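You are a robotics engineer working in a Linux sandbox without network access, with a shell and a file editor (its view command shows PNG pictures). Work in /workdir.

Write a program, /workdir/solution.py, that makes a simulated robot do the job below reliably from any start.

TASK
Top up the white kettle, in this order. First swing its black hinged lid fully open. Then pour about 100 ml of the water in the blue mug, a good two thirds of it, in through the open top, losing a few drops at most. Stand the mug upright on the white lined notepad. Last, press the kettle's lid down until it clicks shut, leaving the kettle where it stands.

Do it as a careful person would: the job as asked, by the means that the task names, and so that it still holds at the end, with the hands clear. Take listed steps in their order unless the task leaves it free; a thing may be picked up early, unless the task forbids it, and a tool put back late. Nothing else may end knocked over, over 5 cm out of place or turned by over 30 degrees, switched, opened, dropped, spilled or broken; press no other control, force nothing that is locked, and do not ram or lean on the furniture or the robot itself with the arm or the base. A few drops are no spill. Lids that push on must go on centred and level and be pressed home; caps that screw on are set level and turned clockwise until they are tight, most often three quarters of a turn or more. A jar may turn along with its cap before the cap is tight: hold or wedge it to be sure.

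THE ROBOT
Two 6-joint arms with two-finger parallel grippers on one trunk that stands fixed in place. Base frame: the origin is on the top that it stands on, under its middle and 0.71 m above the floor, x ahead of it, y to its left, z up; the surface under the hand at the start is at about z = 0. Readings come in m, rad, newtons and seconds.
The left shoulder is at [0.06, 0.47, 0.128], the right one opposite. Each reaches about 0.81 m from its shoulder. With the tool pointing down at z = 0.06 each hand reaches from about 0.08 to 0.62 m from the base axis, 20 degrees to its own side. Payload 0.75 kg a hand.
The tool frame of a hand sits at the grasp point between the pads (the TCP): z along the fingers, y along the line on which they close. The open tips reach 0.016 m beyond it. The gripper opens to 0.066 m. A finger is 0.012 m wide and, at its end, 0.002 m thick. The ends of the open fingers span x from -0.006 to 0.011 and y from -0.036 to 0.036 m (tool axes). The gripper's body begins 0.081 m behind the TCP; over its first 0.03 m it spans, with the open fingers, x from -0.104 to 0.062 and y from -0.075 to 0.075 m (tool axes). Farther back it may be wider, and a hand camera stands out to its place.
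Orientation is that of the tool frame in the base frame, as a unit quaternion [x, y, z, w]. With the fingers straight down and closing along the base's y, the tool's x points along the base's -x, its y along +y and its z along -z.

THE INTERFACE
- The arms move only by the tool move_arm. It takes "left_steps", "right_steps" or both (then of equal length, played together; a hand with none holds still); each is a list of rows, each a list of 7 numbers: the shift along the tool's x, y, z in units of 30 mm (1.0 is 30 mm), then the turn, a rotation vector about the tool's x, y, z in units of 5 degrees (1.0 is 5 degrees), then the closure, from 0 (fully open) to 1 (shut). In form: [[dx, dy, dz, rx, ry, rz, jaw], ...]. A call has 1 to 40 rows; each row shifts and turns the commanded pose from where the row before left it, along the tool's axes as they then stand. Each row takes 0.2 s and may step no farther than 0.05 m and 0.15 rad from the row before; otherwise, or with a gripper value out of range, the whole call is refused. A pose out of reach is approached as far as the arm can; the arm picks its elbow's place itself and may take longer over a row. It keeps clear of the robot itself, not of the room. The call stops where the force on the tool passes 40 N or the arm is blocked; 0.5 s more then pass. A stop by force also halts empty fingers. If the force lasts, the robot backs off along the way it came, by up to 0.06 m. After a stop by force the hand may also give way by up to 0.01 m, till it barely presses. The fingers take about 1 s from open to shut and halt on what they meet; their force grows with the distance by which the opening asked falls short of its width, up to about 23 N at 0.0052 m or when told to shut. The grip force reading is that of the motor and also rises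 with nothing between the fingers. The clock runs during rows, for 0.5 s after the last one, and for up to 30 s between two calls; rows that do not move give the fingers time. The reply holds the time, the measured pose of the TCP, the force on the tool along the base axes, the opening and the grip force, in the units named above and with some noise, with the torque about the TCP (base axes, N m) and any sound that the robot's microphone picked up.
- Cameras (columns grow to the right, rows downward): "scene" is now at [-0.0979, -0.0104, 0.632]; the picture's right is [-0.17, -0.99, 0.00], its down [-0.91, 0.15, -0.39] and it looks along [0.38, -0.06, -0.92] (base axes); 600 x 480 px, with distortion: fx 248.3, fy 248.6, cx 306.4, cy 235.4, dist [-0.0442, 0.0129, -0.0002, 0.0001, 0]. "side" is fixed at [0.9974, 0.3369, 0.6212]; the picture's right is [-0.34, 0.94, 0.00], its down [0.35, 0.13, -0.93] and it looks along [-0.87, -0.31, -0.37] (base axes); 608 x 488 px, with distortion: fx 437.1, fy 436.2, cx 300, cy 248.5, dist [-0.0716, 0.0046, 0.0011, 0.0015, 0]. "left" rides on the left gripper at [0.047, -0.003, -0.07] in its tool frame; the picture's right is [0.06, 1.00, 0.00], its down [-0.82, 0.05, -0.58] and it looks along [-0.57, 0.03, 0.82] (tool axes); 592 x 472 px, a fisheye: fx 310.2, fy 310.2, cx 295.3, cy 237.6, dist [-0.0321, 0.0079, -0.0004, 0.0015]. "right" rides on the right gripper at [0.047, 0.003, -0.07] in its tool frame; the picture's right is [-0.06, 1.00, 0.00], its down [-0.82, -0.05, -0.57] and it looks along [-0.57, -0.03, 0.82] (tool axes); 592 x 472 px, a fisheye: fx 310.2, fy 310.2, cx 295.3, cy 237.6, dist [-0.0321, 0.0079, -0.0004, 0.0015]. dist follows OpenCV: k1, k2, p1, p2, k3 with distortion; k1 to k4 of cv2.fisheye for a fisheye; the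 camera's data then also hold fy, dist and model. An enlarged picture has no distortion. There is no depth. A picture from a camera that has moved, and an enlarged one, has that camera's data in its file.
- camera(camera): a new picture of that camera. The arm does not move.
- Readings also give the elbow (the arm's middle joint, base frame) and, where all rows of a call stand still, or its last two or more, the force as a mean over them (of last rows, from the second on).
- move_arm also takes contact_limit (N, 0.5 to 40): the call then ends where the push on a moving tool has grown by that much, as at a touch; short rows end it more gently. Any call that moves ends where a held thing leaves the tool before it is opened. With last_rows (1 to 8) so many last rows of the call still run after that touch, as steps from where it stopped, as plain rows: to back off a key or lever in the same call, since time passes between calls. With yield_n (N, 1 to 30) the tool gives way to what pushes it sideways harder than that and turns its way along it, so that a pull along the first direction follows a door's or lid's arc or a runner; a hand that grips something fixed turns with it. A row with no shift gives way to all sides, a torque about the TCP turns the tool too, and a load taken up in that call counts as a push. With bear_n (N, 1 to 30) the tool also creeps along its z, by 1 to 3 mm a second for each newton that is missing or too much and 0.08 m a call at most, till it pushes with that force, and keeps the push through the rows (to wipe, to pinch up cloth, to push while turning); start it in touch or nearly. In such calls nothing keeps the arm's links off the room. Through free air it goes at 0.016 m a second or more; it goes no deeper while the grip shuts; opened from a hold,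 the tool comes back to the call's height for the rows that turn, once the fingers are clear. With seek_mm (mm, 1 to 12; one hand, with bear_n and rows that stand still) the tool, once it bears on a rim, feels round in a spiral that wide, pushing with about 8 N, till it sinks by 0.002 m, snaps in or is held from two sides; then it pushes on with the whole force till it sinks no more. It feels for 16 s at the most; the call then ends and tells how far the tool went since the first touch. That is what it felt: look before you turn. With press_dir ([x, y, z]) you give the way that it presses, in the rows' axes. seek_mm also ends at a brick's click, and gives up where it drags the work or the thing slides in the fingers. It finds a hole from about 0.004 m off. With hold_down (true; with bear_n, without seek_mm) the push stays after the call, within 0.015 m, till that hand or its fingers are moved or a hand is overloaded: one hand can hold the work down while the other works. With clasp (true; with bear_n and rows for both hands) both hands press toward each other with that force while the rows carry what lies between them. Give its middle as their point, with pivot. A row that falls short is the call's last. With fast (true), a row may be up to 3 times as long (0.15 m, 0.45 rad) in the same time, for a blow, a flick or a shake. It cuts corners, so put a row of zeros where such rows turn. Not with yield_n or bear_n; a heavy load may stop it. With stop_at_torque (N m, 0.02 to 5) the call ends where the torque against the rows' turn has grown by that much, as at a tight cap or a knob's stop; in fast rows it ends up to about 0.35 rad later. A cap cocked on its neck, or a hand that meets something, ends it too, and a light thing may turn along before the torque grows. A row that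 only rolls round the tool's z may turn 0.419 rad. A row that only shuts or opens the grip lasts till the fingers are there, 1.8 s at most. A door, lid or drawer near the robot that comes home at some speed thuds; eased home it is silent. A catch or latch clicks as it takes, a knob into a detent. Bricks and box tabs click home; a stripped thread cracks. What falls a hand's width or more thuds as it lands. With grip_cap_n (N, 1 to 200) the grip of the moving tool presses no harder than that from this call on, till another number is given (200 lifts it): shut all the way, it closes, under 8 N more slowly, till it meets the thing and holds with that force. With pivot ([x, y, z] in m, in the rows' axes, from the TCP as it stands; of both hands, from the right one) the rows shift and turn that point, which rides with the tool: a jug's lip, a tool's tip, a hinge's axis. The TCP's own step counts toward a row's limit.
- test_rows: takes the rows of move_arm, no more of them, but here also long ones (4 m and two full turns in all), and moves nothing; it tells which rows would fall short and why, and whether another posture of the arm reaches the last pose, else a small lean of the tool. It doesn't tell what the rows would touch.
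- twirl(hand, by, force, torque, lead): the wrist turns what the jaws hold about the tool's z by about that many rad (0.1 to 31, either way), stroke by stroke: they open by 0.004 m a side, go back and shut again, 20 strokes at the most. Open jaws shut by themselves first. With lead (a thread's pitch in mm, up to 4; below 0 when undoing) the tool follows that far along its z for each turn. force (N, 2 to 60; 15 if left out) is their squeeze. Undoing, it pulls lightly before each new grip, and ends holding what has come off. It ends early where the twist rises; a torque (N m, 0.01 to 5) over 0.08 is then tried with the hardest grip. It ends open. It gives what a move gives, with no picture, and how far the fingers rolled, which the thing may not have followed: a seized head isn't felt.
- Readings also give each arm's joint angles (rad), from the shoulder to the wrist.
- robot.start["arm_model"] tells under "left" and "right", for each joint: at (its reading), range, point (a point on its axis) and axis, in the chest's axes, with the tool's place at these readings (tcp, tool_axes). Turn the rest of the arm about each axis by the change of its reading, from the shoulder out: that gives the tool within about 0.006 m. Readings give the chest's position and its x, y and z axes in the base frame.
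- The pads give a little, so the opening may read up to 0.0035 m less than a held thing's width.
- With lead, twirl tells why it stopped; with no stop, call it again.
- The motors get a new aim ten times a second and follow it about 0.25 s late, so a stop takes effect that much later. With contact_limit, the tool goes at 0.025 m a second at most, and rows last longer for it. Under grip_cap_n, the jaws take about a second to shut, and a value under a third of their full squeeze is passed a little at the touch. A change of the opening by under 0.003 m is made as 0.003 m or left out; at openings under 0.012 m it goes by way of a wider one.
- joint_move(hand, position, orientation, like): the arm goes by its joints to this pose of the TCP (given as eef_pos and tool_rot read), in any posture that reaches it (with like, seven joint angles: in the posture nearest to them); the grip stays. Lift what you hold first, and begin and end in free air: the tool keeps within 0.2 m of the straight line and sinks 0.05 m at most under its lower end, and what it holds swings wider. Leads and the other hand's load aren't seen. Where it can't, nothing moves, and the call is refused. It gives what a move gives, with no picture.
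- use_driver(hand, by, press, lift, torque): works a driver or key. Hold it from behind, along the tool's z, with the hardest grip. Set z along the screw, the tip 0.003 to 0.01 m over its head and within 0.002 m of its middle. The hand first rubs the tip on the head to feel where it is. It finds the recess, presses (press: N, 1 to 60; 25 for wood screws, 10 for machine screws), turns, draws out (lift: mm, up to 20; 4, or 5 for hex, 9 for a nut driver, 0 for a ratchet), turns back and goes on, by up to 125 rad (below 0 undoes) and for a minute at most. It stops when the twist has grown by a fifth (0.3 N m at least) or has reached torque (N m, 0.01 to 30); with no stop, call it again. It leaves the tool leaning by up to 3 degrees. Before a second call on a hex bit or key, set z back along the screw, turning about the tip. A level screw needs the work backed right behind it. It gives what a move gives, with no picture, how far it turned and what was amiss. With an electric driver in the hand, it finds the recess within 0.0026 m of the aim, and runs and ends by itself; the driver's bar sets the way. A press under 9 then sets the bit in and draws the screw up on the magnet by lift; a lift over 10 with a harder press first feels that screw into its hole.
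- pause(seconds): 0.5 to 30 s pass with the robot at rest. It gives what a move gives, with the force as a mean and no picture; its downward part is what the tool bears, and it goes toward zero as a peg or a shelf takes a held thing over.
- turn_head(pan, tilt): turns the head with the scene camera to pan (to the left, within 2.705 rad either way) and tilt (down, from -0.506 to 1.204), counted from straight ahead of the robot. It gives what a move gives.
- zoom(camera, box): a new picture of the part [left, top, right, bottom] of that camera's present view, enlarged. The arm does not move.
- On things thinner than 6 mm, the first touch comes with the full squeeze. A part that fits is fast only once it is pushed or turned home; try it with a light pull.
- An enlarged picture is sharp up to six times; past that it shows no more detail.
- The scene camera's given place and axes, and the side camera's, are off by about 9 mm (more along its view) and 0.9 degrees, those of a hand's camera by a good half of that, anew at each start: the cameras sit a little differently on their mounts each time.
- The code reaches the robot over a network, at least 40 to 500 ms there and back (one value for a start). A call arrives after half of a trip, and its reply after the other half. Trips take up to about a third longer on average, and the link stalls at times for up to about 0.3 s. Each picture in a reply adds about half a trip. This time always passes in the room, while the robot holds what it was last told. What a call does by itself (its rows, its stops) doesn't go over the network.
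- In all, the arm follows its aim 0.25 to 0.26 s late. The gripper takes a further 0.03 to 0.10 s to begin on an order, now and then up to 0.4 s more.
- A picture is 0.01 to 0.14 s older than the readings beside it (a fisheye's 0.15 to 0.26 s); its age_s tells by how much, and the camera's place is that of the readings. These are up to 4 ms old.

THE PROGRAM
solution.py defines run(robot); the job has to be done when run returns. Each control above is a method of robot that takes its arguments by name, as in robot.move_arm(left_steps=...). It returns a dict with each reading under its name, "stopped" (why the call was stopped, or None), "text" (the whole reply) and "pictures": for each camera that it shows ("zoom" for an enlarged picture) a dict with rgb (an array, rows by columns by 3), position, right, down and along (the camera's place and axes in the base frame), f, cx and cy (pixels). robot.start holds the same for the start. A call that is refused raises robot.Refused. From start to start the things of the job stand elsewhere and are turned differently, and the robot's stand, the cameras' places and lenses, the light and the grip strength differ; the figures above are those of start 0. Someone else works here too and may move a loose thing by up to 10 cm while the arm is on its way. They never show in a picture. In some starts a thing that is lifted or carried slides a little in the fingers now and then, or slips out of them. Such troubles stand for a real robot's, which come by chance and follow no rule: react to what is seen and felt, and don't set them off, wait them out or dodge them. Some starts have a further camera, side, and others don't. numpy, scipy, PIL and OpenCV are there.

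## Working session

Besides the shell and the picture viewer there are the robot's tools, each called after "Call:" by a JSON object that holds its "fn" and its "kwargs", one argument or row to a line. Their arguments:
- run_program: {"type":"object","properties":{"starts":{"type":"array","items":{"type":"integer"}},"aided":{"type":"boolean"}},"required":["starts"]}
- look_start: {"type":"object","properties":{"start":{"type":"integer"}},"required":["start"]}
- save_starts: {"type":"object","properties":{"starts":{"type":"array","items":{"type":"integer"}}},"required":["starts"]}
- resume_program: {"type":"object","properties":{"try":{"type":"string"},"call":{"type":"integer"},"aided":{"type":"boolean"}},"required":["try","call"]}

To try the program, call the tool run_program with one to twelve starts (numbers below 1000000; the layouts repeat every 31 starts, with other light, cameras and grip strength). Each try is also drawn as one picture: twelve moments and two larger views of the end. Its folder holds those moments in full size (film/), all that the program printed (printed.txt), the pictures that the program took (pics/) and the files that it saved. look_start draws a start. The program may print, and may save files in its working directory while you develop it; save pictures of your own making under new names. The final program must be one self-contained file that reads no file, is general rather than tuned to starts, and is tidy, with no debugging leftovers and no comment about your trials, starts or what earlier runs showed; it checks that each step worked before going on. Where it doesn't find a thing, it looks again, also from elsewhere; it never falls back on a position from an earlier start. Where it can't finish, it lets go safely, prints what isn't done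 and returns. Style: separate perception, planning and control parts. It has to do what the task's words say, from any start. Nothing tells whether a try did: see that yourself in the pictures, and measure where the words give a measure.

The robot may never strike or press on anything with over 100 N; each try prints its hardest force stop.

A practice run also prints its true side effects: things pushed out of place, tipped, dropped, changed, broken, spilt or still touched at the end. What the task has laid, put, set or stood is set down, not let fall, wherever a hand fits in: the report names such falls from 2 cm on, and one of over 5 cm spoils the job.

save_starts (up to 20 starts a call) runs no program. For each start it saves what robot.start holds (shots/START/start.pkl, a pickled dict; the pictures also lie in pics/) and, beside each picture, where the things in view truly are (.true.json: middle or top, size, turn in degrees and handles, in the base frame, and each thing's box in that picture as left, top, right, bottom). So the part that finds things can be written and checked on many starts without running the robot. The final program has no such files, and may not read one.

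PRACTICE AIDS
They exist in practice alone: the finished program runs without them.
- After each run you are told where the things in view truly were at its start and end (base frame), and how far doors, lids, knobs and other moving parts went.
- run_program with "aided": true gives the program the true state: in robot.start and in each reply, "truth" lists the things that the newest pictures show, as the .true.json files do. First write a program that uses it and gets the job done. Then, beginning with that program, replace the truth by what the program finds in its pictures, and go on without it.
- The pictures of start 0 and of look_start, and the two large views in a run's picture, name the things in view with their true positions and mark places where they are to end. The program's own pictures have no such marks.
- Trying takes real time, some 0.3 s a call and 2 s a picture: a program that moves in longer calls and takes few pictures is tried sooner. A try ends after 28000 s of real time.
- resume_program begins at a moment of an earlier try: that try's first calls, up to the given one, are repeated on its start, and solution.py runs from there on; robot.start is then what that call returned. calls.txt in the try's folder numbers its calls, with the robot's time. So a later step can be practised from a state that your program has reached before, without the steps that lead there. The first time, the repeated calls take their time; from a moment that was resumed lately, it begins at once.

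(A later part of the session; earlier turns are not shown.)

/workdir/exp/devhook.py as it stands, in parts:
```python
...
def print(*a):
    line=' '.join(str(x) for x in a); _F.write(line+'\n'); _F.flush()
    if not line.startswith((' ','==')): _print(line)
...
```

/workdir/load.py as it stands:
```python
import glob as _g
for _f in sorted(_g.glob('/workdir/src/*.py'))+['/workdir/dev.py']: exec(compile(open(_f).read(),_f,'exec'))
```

View /workdir/view/t.png

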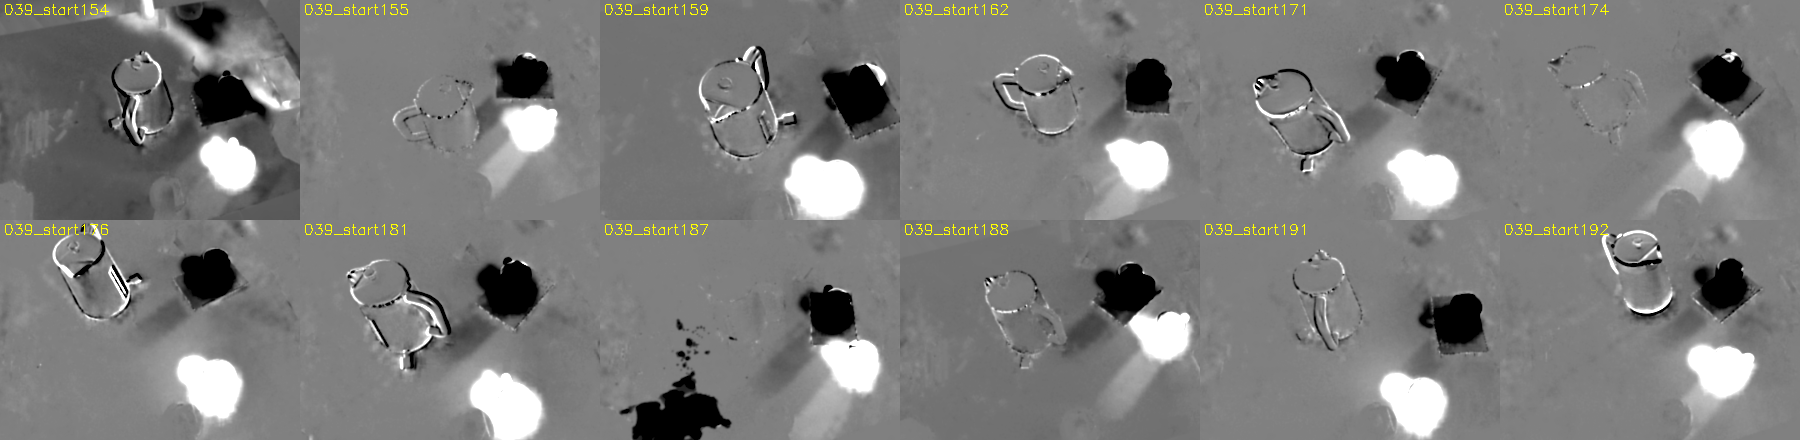

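```bash
cd /workdir && cp cand_037.py solution.py && grep -v "^    [0-9]* mv" runs/040_start187/log.txt | sed -n 20,110p | cut -c1-200; cat exp/t_slip.py | head -60; cat exp/inject.py; cat exp/offline.py | head -60
```

```text
== open_lid @26   cpu 16
== pass_mug @26 right  cpu 17
== take_mug @26 right  cpu 17
  29 t54 right mug ok 1.00 n77 h1.0 err [  9.2 -10.9  -0.5] tilt 0.0/0
  31 t57 right mug ok 0.95 n172 h0.92 err [  8.7 -10.   -0.5] tilt 0.0/0
  33 t58 right mug ok 0.97 n170 h1.0 err [ 8.2 -9.8 -0.5] tilt 0.0/0
    fingers right (0,) 0.0042
  37 t63 right mug ok 0.99 n92 h1.0 err [ 8.4 -9.6 -0.6] tilt 0.4/0 grip r35.8 z68.8 lean0.8
== set_down @37 right  cpu 20
== carry_mug @37 right  cpu 20
  39 t66 right mug ok 0.99 n92 h1.0 err [ 6.9 -9.5 -0.7] tilt 0.2/1 grip r35.8 z68.8 lean0.7
  41 t72 right mug ok 0.93 n95 h0.67 err [ 8.2 -9.1  1.1] tilt 3.1/4 grip r35.8 z81.7 lean4.0
  48 t82 right mug ok 0.97 n98 h0.89 err [ 8.9 -9.1 -0.9] tilt 0.4/0 grip r35.9 z81.5 lean4.7
    fingers right (0.04,) 0.0398
  51 t86 right mug ok 0.95 n178 h0.95 err [ 8.7 -8.8 -0.5] tilt 0.0/0
  54 t98 left kettle ok 0.81 n96 h1.0 err [ 4.2 -5.1  0. ] tilt 0.0/0 yaw 0.5 lid 82.0 at [0.31, -0.008] -108.0
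  56 t103 left kettle ok 0.89 n152 h0.95 err [ 2.9 -3.8  0. ] tilt 0.0/0 yaw 0.9 lid 82.0 at [0.31, -0.008] -108.0
== take_mug @56 left  cpu 24
  59 t108 left mug ok 0.94 n107 h1.0 err [ 2.9 -9.1 -0.5] tilt 0.0/0
  61 t112 left mug ok 0.94 n176 h1.0 err [ 2.6 -8.7 -0.5] tilt 0.0/0
  63 t114 left mug ok 0.91 n170 h1.0 err [ 2.7 -8.6 -0.5] tilt 0.0/0
    fingers left (0,) 0.0048
  67 t119 left mug ok 0.84 n65 h1.0 err [ 2.3 -7.9 -1.4] tilt 0.2/0 grip r36.1 z68.4 lean0.3
== gauge @67 left  cpu 29
  68 t119 left mug ok 0.84 n64 h1.0 err [ 2.3 -8.  -1.5] tilt 0.2/0 grip r36.0 z68.5 lean0.3
    water_seen 135.4177450933137
== tip @68 left lip 78 askew 15 way 270 0.0 0.012 to 79.1 cpu 29
== carry_mug @68 left  cpu 29
  70 t122 left mug ok 0.93 n74 h1.0 err [ 2.5 -8.6 -0. ] tilt 1.2/2 grip r36.0 z68.9 lean0.9
  73 t136 scene kettle ok 0.88 n148 h0.86 err [ 2.7 -2.4  0. ] tilt 0.0/0 yaw 1.0 lid 82.0 at [0.31, -0.008] -108.0
    lid_angle_seen 82.0
  74 t136 left mug ok 0.89 n70 h1.0 err [ 5.6 -0.5 -1.3] tilt 49.4/50 grip r36.0 z68.6 lean1.1
  78 t146 left mug ok 0.94 n74 h1.0 err [ 3.1  0.8 -4.2] tilt 79.3/80 grip r36.0 z68.6 lean1.2
   reached 79.35 holds 20.5
== gauge @82 left  cpu 32
== carry_mug @82 left  cpu 32
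  84 t161 left mug ok 0.91 n73 h1.0 err [ 5.6 -2.5 -1.2] tilt 0.7/1 grip r36.0 z69.3 lean1.6
    water_seen 30.52172022286146
poured about 105 of 135 ml
== stand_mug @84   cpu 32
  85 t161 scene pad ok 0.99 n79 h1.0 err [ 7.4 -0.4  0. ] tilt 0.0/0
== pass_mug @85 left  cpu 33
== set_down @85 left  cpu 33
== carry_mug @85 left  cpu 33
  88 t176 left mug ok 0.92 n98 h1.0 err [ 3.2 -6.6 -1.3] tilt 0.4/1 grip r36.2 z75.3 lean1.9
  94 t182 left mug ok 0.89 n99 h1.0 err [ 3.4 -6.8 -1.9] tilt 0.3/0 grip r36.3 z77.5 lean1.9
    fingers left (0.04,) 0.0396
  97 t187 left mug ok 0.94 n184 h1.0 err [ 3.1 -6.  -0.5] tilt 0.0/0
== take_mug @98 right  cpu 35
  101 t197 right mug ok 0.91 n106 h0.94 err [ 3.7 -8.5 -0.5] tilt 0.0/0
  103 t201 right mug ok 0.92 n188 h0.96 err [ 3.8 -7.  -0.5] tilt 0.0/0
  105 t203 right mug ok 0.91 n177 h1.0 err [ 3.7 -7.1 -0.5] tilt 0.0/0
    fingers right (0,) 0.0047
  109 t208 right mug ok 0.90 n89 h0.88 err [ 3.7 -7.9 -1.4] tilt 0.3/0 grip r35.9 z67.3 lean0.3
== set_down @109 right  cpu 38
== carry_mug @109 right  cpu 38
  111 t211 right mug ok 0.92 n97 h0.96 err [ 3.  -8.2 -0.4] tilt 0.9/2 grip r35.9 z67.8 lean0.6
  113 t219 right mug ok 0.90 n98 h1.0 err [ 3.8 -3.1  0.3] tilt 1.3/2 grip r36.0 z67.8 lean1.0
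  114 t219 scene pad ok 0.82 n40 h1.0 err [ 7.3 -0.7  0. ] tilt 0.0/0
  121 t228 right mug ok 0.82 n80 h0.8 err [ 4.7 -3.2 -2.6] tilt 0.2/2 grip r36.3 z68.1 lean1.2
    fingers right (0.04,) 0.0401
  124 t233 right mug ok 0.93 n185 h0.96 err [ 4.8 -2.  -0.5] tilt 0.0/0
  125 t233 right pad ok 0.96 n25 h1.0 err [ 7.3 -1.4  0. ] tilt 0.0/0
== shut_lid @125   cpu 40
== free_hands @125   cpu 40
  127 t240 right kettle ok 0.81 n38 h1.0 err [ 3.4 -2.   0. ] tilt 0.0/0 yaw 1.0 lid 81.9 at [0.31, -0.008] -108.0
  129 t241 right kettle ok 0.84 n42 h1.0 err [ 3.5 -1.8  0. ] tilt 0.0/0 yaw 1.0 lid 81.9 at [0.31, -0.008] -108.0
    fingers right (0,) 0.0231
== swing_lid @132 right {'turn': 195, 'shut_lean': -30, 'open_lean': -10} cpu 41
     ! 134 heard: click
    fingers right (0.04,) 0.0401
  137 t258 right kettle ok 0.88 n46 h1.0 err [2.2 1.1 0. ] tilt 0.0/0 yaw -1.8 lid -0.0 at [0.31, -0.008] -108.0
    lid_angle_seen 0.0
== take_stock @139   cpu 42
  140 t263 scene kettle ok 0.96 n134 h1.0 err [3.4 0.4 0. ] tilt 0.0/0 yaw 0.4 lid -0.0 at [0.31, -0.008] -108.0
  141 t263 scene mug ok 0.94 n130 h0.82 err [ 4.9 -1.2 -0.5] tilt 0.0/0
  142 t263 scene pad ok 0.78 n46 h1.0 err [ 7.2 -1.4  0. ] tilt 0.0/0
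  144 t263 scene kettle ok 0.96 n134 h1.0 err [3.5 0.1 0. ] tilt 0.0/0 yaw 0.6 lid -0.0 at [0.31, -0.008] -108.0
    lid_angle_seen 0.0
== stand_mug @144   cpu 43
  145 t263 scene pad ok 0.78 n46 h1.0 err [ 7.2 -1.5  0. ] tilt 0.0/0
== shut_lid @145   cpu 43
Done.
clock 262.7 cpu 42.949986384
exec(open('load.py').read())
L=pickle.load(open('runs/021_start2/log.pkl','rb'))
print([(e['n'],e['name'],e['ok']) for e in L if 105<e['n']<125])

# ---------------- fault injection (development only) ----------------
_KINDS={(0.206,0.041):'mug_late',(0.444,-0.003):'pad',(0.294,-0.031):'kettle_knob',(0.254,-0.002):'drop',(0.315,0.042):'regrip',(0.286,0.027):'kettle_pour',(0.407,0.07):'mug_early'}
def _shift(job,name,d,yaw):
    S=job.survey; S.anchors[name]=pose(d)@S.anchors[name]@spin(Z,yaw*DEG); print('INJECT',name,d,yaw)
def _once(cls,name,cond,act):
    f=getattr(cls,name); done=[]
    def g(s,*a,**k):
        if not done and cond(s,*a,**k): done.append(1); act(s,*a,**k)
        return f(s,*a,**k)
    g.__name__=name; setattr(cls,name,g)
_run2=run
def run(robot):
    c=[t for t in robot.start['truth'] if t['name']=='kettle'][0]['centre']
    kind=_KINDS[min(_KINDS,key=lambda k:np.hypot(k[0]-c[0],k[1]-c[1]))]; print('kind',kind)
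    if kind=='mug_late': _once(Job,'close_in',lambda s,a,n,g:n=='mug',lambda s,*a:_shift(s,'mug',[0.07,-0.03,0],20))
    if kind=='mug_early': _once(Job,'take_mug',lambda s,*a:True,lambda s,*a:_shift(s,'mug',[0.03,0.09,0],-30))
    if kind=='pad': _once(Job,'set_down',lambda s,*a:True,lambda s,*a:_shift(s,'pad',[-0.08,0.03,0],15))
    if kind=='kettle_knob': _once(Job,'close_in',lambda s,a,n,g:n=='kettle',lambda s,*a:_shift(s,'kettle',[0.02,0.07,0],15))
    if kind=='kettle_pour': _once(Job,'tip',lambda s,*a:True,lambda s,*a:_shift(s,'kettle',[0.0,-0.06,0],0))
    if kind=='regrip':
        hw=holds_well; seen=[]
        def fake(g): seen.append(1); return hw(g) and len(seen)!=2
        globals()['holds_well']=fake
    if kind=='drop':
        def drop(s,arm):
            print('INJECT drop'); arm.robot.move_arm(**{arm.hand+'_steps':[[0,0,0,0,0,0,0.8]]*3}); arm.send(np.array([[0,0,-0.5,0,0,0]]*0+[[0,0,0,0,0,0]]*4))
        def drop2(s,arm):
            print('INJECT drop'); arm.slide(pose(0.012*Z)@arm.tool,SLOW); arm.robot.move_arm(**{arm.hand+'_steps':[[0,0,0,0,0,0,0.8]]*3}); arm.send(np.zeros((4,6)))
        _once(Job,'check_hold',lambda s,*a:True,drop2)
    _run2(robot)
"""The job's planning against an ideal robot and perfect sight."""
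exec(open('load.py').read())
import sys
class FakeSurvey(Survey):
    def __init__(s,K,M,P):
        s.slots,s.anchors={},{}; s.state,s.jitter,s.doubt=np.zeros(0),np.zeros(0),np.zeros((0,0))
        s.read={h:REST.copy() for h in HANDS}; s.gap={h:OPEN for h in HANDS}; s.holder,s.lid,s.clicked=None,0.0,False; s.mounts={}
        for h,y in zip(HANDS,(-1,1)):
            for k,n in (('joints',6),('stand',3),('mount',6)): s.forget((h,k),np.full(n,1e-3),np.full(n,1e-3))
            ax=np.stack([unit(np.array([-0.06*y,1,0])),unit(np.array([-0.82,-0.05*y,-0.575])),unit(np.array([-0.57,-0.03*y,0.82]))],1)
            s.mounts[h]=pose([0.047,0.003*y,-0.07],Rotation.from_matrix(ax).as_rotvec())
        for n,p in (('kettle',K),('mug',M),('pad',P)): s.put(n,p,on_table(0.001,1))
    def observe(s,*a): return True
    def find(s,*a): return True
    def mask(s,*a): pass
class FakeArm(Arm):
    def move(s,way,pace,touching=False):
        J=between(np.r_[[s.joints],np.reshape(way,(-1,6))],20); T=tool_at(s.shoulder,J); JOB.rows+=len(paced(T,pace))+3
        if s.holds_mug:
            h=(paced(T,pace)@inverse(s.survey.grip()))[:,2,3]; JOB.high+=0.2*(h>0.06).sum(); JOB.low+=0.2*(h<=0.06).sum()
        JOB.free=min(JOB.free,freedom(J).min())
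        if pace in (BRISK,CARRYING): JOB.vias=max(JOB.vias,len(np.reshape(way,(-1,6)))-1)
        if s.holds_mug and touching and (T[-1]@inverse(s.survey.grip()))[2,3]<0.0: return
        s.survey.read[s.hand]=J[-1]
        if touching and not s.holds_mug and s.survey.lid==0 and JOB.poured: s.survey.clicked=True
    def send(s,*a,**k): pass
    def set_fingers(s,gap,force=200):
        s.gap=gap; s.survey.gap[s.hand]=gap or (0.023 if force==12 else 0.005); return s.survey.gap[s.hand]
class FakeEyes:
    def look(s,*a): return None
    close_up=aim_head=look
class FakeJob(Job):
    def __init__(s,K,M,P):
        global JOB; JOB=s; s.rows=0; s.free=9; s.vias=0; s.poured=False; s.picks=0; s.note=''
        s.survey=FakeSurvey(K,M,P); s.eyes=FakeEyes(); s.arms={h:FakeArm(None,s.survey,h) for h in HANDS}
        s.vantages={h:[] for h in HANDS}; s.ways_out={}; s.water_at_first=s.water=WANTED/SHARE; s.tipped_to=None; s.poured_from=False; s.table=Table(); s.missed=set(); s.awkward=[]; s.grips=PLUMB_GRIPS; s.high=0; s.low=0
    def map_table(s):
        t=s.table; P=t.POINTS; K=s.survey.place('kettle'); eye=np.array([-0.098,-0.01,0.632])
        b=~((P[...,1]>0.22)&(P[...,0]>0.2)|(P[...,1]<-0.44)|(radius_of(P-[0.45,-0.17,0])<0.05)|(radius_of(P-[0.38,-0.33,0])<0.02)|(from_robot(P+0.01*Z)<0.005)|(radius_of(P-SHOULDER['right'])<0.11))
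        for z in np.linspace(0,0.2,6):
            l=carry(inverse(K),P+(eye-P)*z/eye[2]); b&=np.minimum(np.minimum(from_kettle_body(l),from_kettle_handle(l)),from_kettle_switch(l))>0.012
        b|=(np.abs(carry(inverse(s.survey.place('pad')),P)[...,:2])<PAD_SIZE[:2]/2+0.015).all(-1)
        if not s.survey.holder: b|=from_mug(carry(inverse(s.survey.place('mug')),P+0.04*Z))<0.022
        t.bare=b; t.margins=t.CELL*distance_transform_edt(np.pad(b,1))[1:-1,1:-1]
    def see_lid(s,*v): return True
    def check_grip(s,arm): return None
    def tip(s,arm,pour,t):
        s.note+=f' pour{arm.hand[0]}{s.pour_plan(arm,s.survey.grip())[0]:.1f}'; Job.tip(s,arm,pour,t); s.poured=True
    def take_mug(s,*a): s.picks+=1; Job.take_mug(s,*a); s.note+=' LEAN'*bool(tilt_of(s.grip_taken@PLUMB)>0.1)
    def swing_lid(s,arm,sw,a): s.note+=f' lid{arm.hand[0]}({sw.turn/DEG:.0f},{sw.shut_lean/DEG:.0f},{sw.open_lean/DEG:.0f})'; Job.swing_lid(s,arm,sw,a)
water_seen=lambda *a: 36 if JOB.poured else 136
def layout(s):
    T=shot_truth(s); return [kettle_truth(T),standing(mug_truth(T['mug'])),pad_truth(T['scribble pad'])]
def trial(L,tag):
    j=FakeJob(*L); t=time.process_time(); res='ok'
    for st in (j.open_lid,j.pour_water,j.stand_mug,j.shut_lid,j.clear_away):
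        try:
            import io,contextlib
            with contextlib.redirect_stdout(io.StringIO()): st()
        except Hitch as h: res=f'FAIL {st.__name__}: {h}'; break
```

```bash
cd /workdir && grep -l -i -E "slid|left the" runs/*/printed.txt | while read f; do echo "$f: $(grep -i -E 'slid|left the' $f | cut -c1-140 | tr '\n' '|')"; done; ls runs | wc -l
```

```text
runs/008_start18/printed.txt: STOP 43.0 [ 0.0688 -0.2007  0.1296] err [ 2.6 -3.3 -3.6] [-0.4  0.3 -0.2] F [-0.7, 1.0, -2.0] gap 0.0 23.1 stopped in row 13 (right hand): t|tilt 43.0 [ 0.0688 -0.2007  0.1296] err [0. 0. 0.] [0. 0. 0.] F [-0.7, 1.0, -2.0] gap 0.0 23.1 stopped in row 13 (right hand): the held thin|
runs/017_start18/printed.txt: open_lid: the left arm was stopped: stopped in row 26 (left hand): the held thing left the tool; the commanded pose is now the measured one|
runs/017_start21/printed.txt: stand_mug: the right arm was stopped: stopped in row 12 (right hand): the held thing left the tool; the commanded pose is now the measured o|
runs/018_start21/printed.txt: 7 164.1 [0.1419, 0.0194, 0.1372] 0.0 26.2 stopped in row 1 (right hand): the held thing left the tool; the commanded pose is now the measure|
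runs/020_start14/printed.txt: pour_water: the right arm was stopped: stopped in row 14 (right hand): the held thing left the tool; the commanded pose is now the measured |
runs/020_start20/printed.txt: pour_water: the right arm was stopped: stopped in row 14 (right hand): the held thing left the tool; the commanded pose is now the measured |
runs/020_start21/printed.txt: pour_water: the left arm was stopped: stopped in row 15 (left hand): the held thing left the tool; the commanded pose is now the measured on|
runs/024_start35/printed.txt: pour_water: the mug has left the fingers|
runs/024_start36/printed.txt: pour_water: the mug has slid too far in the fingers|
runs/025_start100/printed.txt: pour_water: the mug has slid too far in the fingers|
runs/034_start37/printed.txt: pour_water: too little water has left the mug|
runs/035_start131/printed.txt: pour_water: the mug has slid too far in the fingers|
runs/035_start133/printed.txt: pour_water: the mug has slid too far in the fingers|
runs/035_start138/printed.txt: pour_water: too little water has left the mug|pour_water: too little water has left the mug|pour_water: too little water has left the mug|
runs/035_start143/printed.txt: stand_mug: the mug has slid too far in the fingers|
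runs/039_start187/printed.txt: pour_water: the left arm was stopped: stopped in row 33 (left hand): the held thing left the tool; the commanded pose is now the measured on|
154
```

```bash
cd /workdir && cat load.py | head -40; sed -n 60,100p exp/offline.py; cat exp/off_rand.py
```

```text
import glob as _g
for _f in sorted(_g.glob('/workdir/src/*.py'))+['/workdir/dev.py']: exec(compile(open(_f).read(),_f,'exec'))
        except Hitch as h: res=f'FAIL {st.__name__}: {h}'; break
    print(tag,res,f'picks {j.picks} t{j.rows*0.2:.0f} high {j.high:.0f} low {j.low:.0f} free {j.free:.2f} vias {j.vias} cpu {time.process_time()-t:.0f}',j.note,flush=True); return j
if __name__=='__main__' and len(sys.argv)>1:
    part=int(sys.argv[1])
    for s in [s for s in STARTS if s<31][part::2]: trial(layout(s),s)
import sys; ARG=sys.argv[1:]; sys.argv=sys.argv[:1]
exec(open('exp/offline.py').read())
def shifted(seed):
    rng=np.random.default_rng(seed); LS=[s for s in STARTS if s<31]; s=LS[seed%len(LS)]
    for _ in range(1000):
        L=layout(s); i=rng.choice([0,1,1,2]); d=heading(rng.uniform(0,7))*rng.uniform(0.04,0.1)
        L[i]=pose(d)@L[i]@spin(Z,rng.normal()*15*DEG); K,M,P=L
        padpts=carry(P,combinations(np.linspace(-.1,.1,9),np.linspace(-.07,.07,7),[0.005]).T)
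        if Room(K,0,floor=None).clearance(carry_balls(M,np.r_[MUG_BALLS,MUG_HANDLE_BALLS]))>0.015 and Room(K,0,M,floor=None).gaps(padpts).min()>0.005 and from_robot(carry(K,0.05*Z))>0.12 and M[0,3]>-0.01: return L,f"{seed} L{s} {'KMP'[i]} {d[:2].round(2)}"
if ARG:
    for seed in range(*map(int,ARG)): trial(*shifted(seed))
```

```bash
cd /workdir && cat > solution.py <<'E'
def run(robot):
    r=robot.start
    print(r['text'][:1200])
    r=robot.camera(camera='scene')
    for t in r['truth']:
        if t['name']=='mug': print(t)
    r=robot.camera(camera='left')
    for t in r['truth']:
        if t['name']=='mug': print(t)
    r=robot.pause(seconds=0.5); print(r['text'][:900])
E
```

```text
(no output)
```

Call:
{"fn": "resume_program", "kwargs": {
  "try": "039_start187",
  "call": 74,
  "aided": true
}}

```text
start 187: the program ran to its end; ended at 139 s after 3 calls; force stops 0; side effects: mug tipped; mug is still touched; picture: runs/041_start187/film.png
truly, at the start (base frame, m): kettle lid middle [0.318, 0.019, 0.199], turned to -0.0 degrees (shut 0.0, open 82.0); mug middle [0.065, -0.261, 0.048], turned 174.0 degrees; kettle middle [0.309, -0.008, 0.098], turned -108.0 degrees; scribble pad middle [0.256, -0.26, 0.005], turned 163.0 degrees; wooden pen tray middle [0.285, -0.5, 0.012], turned 0.0 degrees; frosted gel pen middle [0.3, 0.431, 0.004], turned -97.0 degrees; grey twin-tip pen middle [0.337, 0.506, 0.004], turned -100.0 degrees; black sign pen middle [0.357, 0.489, 0.005], turned -99.0 degrees; broad pen nib middle [0.276, 0.516, 0.004], turned to 0.0 degrees (shut 0.0, open 2.0); long double marker cap middle [0.302, 0.533, 0.006], turned 81.0 degrees; peach gel pen middle [0.346, 0.515, 0.005], turned -99.0 degrees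; thick black marker middle [0.332, 0.553, 0.008], turned -97.0 degrees; white gel pen middle [0.286, 0.406, 0.004], turned -90.0 degrees; grey twin marker middle [0.324, 0.376, 0.011], turned -88.0 degrees; black double marker middle [0.367, 0.522, 0.005], turned -99.0 degrees; white gel pen cap middle [0.34, 0.406, 0.004], turned -90.0 degrees
truly, at the end (base frame, m): kettle lid middle [0.303, -0.029, 0.256], turned to 81.8 degrees (shut 0.0, open 82.0); mug middle [0.435, 0.039, 0.255], turned 87.0 degrees; kettle middle [0.309, -0.008, 0.098], turned -108.0 degrees; scribble pad middle [0.256, -0.26, 0.005], turned 163.0 degrees; wooden pen tray middle [0.285, -0.5, 0.012], turned 0.0 degrees; kettle switch middle [0.21, -0.002, 0.022], turned to 0.0 degrees (shut 0.0, open 14.0); olive gel pen cap middle [0.45, 0.214, 0.004], turned 81.0 degrees; frosted gel pen cap middle [0.369, 0.237, 0.004], turned -102.0 degrees; phone stand middle [0.452, -0.242, 0.037], turned -114.0 degrees; wiping cloth middle [0.525, -0.52, 0.001], its own corners [[0.426, -0.412, 0.001], [0.415, -0.605, 0.003], [0.611, -0.619, 0.004], [0.623, -0.425, 0.003]], 100% lying open; thick marker cap middle [0.342, 0.263, 0.007], turned -125.0 degrees; flask lid middle [0.767, -0.088, 0.147], turned -90.0 degrees; rollerball cap middle [0.304, 0.258, 0.005], turned 12.0 degrees; clipped twin-tip pen cap middle [0.313, 0.272, 0.005], turned -158.0 degrees; peach gel pen cap middle [0.357, 0.294, 0.005], turned -170.0 degrees; plain twin-tip pen cap middle [0.372, 0.312, 0.004], turned -142.0 degrees
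truly, parts that move: kettle lid turns from 0 (shut) to 82 (open) degrees: -0 at the start, -0 to 81.8 on the way, 81.8 at the end; broad pen nib turns from 0 (shut) to 2 (open) degrees: 0 at the start, 0 to 0 on the way, 0 at the end; kettle switch turns from 0 (shut) to 14 (open) degrees: -0 at the start, -0 to -0 on the way, 0 at the end; right table drawer slides from 0 (shut) to 280 (open) mm: 0 at the start, 0 to 0 on the way, 0 at the end
taken
{'name': 'mug', 'centre': [0.435, 0.039, 0.255], 'size': [0.116, 0.078, 0.095], 'yaw': 87.0, 'tilt': 47, 'foot_top_z': [0.183, 0.326], 'handles': [[0.432, 0.093, 0.249]]}
{'name': 'mug', 'centre': [0.435, 0.039, 0.255], 'size': [0.116, 0.078, 0.095], 'yaw': 87.0, 'tilt': 47, 'foot_top_z': [0.183, 0.326], 'handles': [[0.432, 0.093, 0.249]]}
clock: 139.0
left_eef_pos: [0.4073, 0.0178, 0.3238]
left_tool_rot: [0.776, 0.49, 0.237, 0.319]
left_contact_force: [-10.9, 19.2, -15.8]
left_mean force: [-10.95, 20.41, -16.28]
left_wrist_torque: [-0.3, -0.04, -0.19]
left_finger_gap: 0.0037
left_grasp_force: 20.9
left_joint angles: [1.084, 0.356, 0.0, 0.972, -0.543, 1.19, -0.89]
left_elbow: [0.1353, 0.3277, 0.388]
right_eef_pos: [0.2899, -0.4761, 0.327]
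right_tool_rot: [0.028, 0.999, -0.02, -0.018]
right_contact_force: [2.4, -0.2, 1.6]
right_mean force: [1.76, -0.16, 0.65]
right_wrist_torque: [-0.04, -0.01, 0.06]
right_finger_gap: 0.0398
right_grasp_force: 0.0
right_joint angles: [0.009, -0.349, 0.0, 1.593, -0.044, 1.937, 0.049]
right_elbow: [0.0129, -0.4701, 0.4298]
chest position: [-0.0, 0.0, 0.1281]
chest axes: [[1.0, 0.0, -0.0001], [0.0, 1.0, 0.0], [0.0001, 0.0, 1.0]]
head pan, tilt: [-0.298, 1.122]
```

Call:
{"fn": "resume_program", "kwargs": {
  "try": "039_start187",
  "call": 75,
  "aided": true
}}

```text
start 187: the program ran to its end; ended at 148 s after 3 calls; force stops 0; side effects: spilled 20 ml or g; something was spilt; picture: runs/042_start187/film.png
truly, at the start (base frame, m): kettle lid middle [0.318, 0.019, 0.199], turned to -0.0 degrees (shut 0.0, open 82.0); mug middle [0.065, -0.261, 0.048], turned 174.0 degrees; kettle middle [0.309, -0.008, 0.098], turned -108.0 degrees; scribble pad middle [0.256, -0.26, 0.005], turned 163.0 degrees; wooden pen tray middle [0.285, -0.5, 0.012], turned 0.0 degrees; frosted gel pen middle [0.3, 0.431, 0.004], turned -97.0 degrees; grey twin-tip pen middle [0.337, 0.506, 0.004], turned -100.0 degrees; black sign pen middle [0.357, 0.489, 0.005], turned -99.0 degrees; broad pen nib middle [0.276, 0.516, 0.004], turned to 0.0 degrees (shut 0.0, open 2.0); long double marker cap middle [0.302, 0.533, 0.006], turned 81.0 degrees; peach gel pen middle [0.346, 0.515, 0.005], turned -99.0 degrees; thick black marker middle [0.332, 0.553, 0.008], turned -97.0 degrees; white gel pen middle [0.286, 0.406, 0.004], turned -90.0 degrees; grey twin marker middle [0.324, 0.376, 0.011], turned -88.0 degrees; black double marker middle [0.367, 0.522,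 0.005], turned -99.0 degrees; white gel pen cap middle [0.34, 0.406, 0.004], turned -90.0 degrees
truly, at the end (base frame, m): kettle lid middle [0.303, -0.029, 0.256], turned to 81.8 degrees (shut 0.0, open 82.0); mug middle [0.238, 0.137, 0.048], turned 100.0 degrees; kettle middle [0.309, -0.008, 0.098], turned -108.0 degrees; scribble pad middle [0.256, -0.26, 0.005], turned 163.0 degrees; kettle switch middle [0.21, -0.002, 0.022], turned to 0.0 degrees (shut 0.0, open 14.0); rollerball cap middle [0.304, 0.258, 0.005], turned 12.0 degrees; brush pen cap middle [0.271, 0.286, 0.005], turned -137.0 degrees; clipped twin-tip pen cap middle [0.313, 0.272, 0.005], turned -158.0 degrees; thick marker cap middle [0.342, 0.263, 0.007], turned -125.0 degrees; short black twin marker cap middle [0.258, 0.332, 0.004], turned 90.0 degrees; frosted gel pen cap middle [0.369, 0.237, 0.004], turned -102.0 degrees; short double marker cap middle [0.308, 0.316, 0.004], turned 123.0 degrees; short fine liner cap middle [0.256, 0.351, 0.004], turned 90.0 degrees; black gel pen middle [0.298, 0.342, 0.004], turned -90.0 degrees; black twin marker middle [0.322, 0.332, 0.004], turned -90.0 degrees; peach gel pen cap middle [0.357, 0.294, 0.005], turned -170.0 degrees
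truly, parts that move: kettle lid turns from 0 (shut) to 82 (open) degrees: -0 at the start, -0 to 81.8 on the way, 81.8 at the end; broad pen nib turns from 0 (shut) to 2 (open) degrees: 0 at the start, 0 to 0 on the way, 0 at the end; kettle switch turns from 0 (shut) to 14 (open) degrees: 0 at the start, 0 to 0 on the way, 0 at the end
clock: 146.8
left_eef_pos: [0.1719, 0.1272, 0.1625]
left_tool_rot: [0.88, 0.472, -0.023, 0.052]
left_contact_force: [-0.1, -1.8, 1.4]
left_wrist_torque: [0.24, -0.02, 0.02]
left_finger_gap: 0.0
left_grasp_force: 16.9
left_joint angles: [1.241, -0.042, 0.0, 1.847, 0.028, 1.229, -0.925]
left_elbow: [0.0751, 0.426, 0.4299]
right_eef_pos: [0.2898, -0.4764, 0.3273]
right_tool_rot: [0.028, 0.999, -0.02, -0.018]
right_contact_force: [2.6, 0.3, 2.0]
right_wrist_torque: [0.02, 0.21, 0.01]
right_finger_gap: 0.0398
right_grasp_force: 0.0
right_joint angles: [0.009, -0.349, 0.0, 1.593, -0.044, 1.937, 0.049]
right_elbow: [0.0129, -0.47, 0.4301]
left joints allow a turn about the tool's z of: [2.094, -3.84]
chest position: [-0.0, 0.0, 0.1281]
chest axes: [[1.0, 0.0, 0.0], [0.0, 1.0, 0.0], [0.0, 0.0, 1.0]]
head pan, tilt: [-0.298, 1.122]
stopped in row 33 (left hand): the held thing left the tool; the commanded pose is now the measured one
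{'name': 'mug', 'centre': [0.238, 0.137, 0.048], 'size': [0.116, 0.078, 0.095], 'yaw': 100.0, 'tilt': 0, 'foot_top_z': [0.0, 0.095], 'handles': [[0.229, 0.19, 0.056]]}
{'name': 'mug', 'centre': [0.238, 0.137, 0.048], 'size': [0.116, 0.078, 0.095], 'yaw': 100.0, 'tilt': 0, 'foot_top_z': [0.0, 0.095], 'handles': [[0.229, 0.19, 0.056]]}
clock: 148.0
left_eef_pos: [0.172, 0.1273, 0.1625]
left_tool_rot: [0.88, 0.472, -0.023, 0.052]
left_contact_force: [-1.1, -1.5, 1.3]
left_mean force: [-0.73, -1.16, 1.4]
left_wrist_torque: [0.21, 0.0, 0.01]
left_finger_gap: 0.0
left_grasp_force: 16.4
left_joint angles: [1.239, -0.042, 0.0, 1.847, 0.028, 1.229, -0.927]
left_elbow: [0.0751, 0.426, 0.4299]
right_eef_pos: [0.2897, -0.4764, 0.3272]
right_tool_rot: [0.028, 0.999, -0.02, -0.018]
right_contact_force: [2.7, -0.4, 3.5]
right_mean force: [2.16, -0.35, 2.68]
right_wrist_torque: [-0.04, 0.16, 0.05]
right_finger_gap: 0.0398
right_grasp_force: 0.0
right_joint angles: [0.009, -0.349, 0.0, 1.593, -0.044, 1.936, 0.049]
right_elbow: [0.0129, -0.47, 0.4301]
chest position: [-0.0, 0.0, 0.1281]
chest axes: [[1.0, 0.0, 0.0], [0.0, 1.0, 0.0], [0.0, 0.0, 1.0]]
head pan, tilt: [-0.298, 1.122]
```

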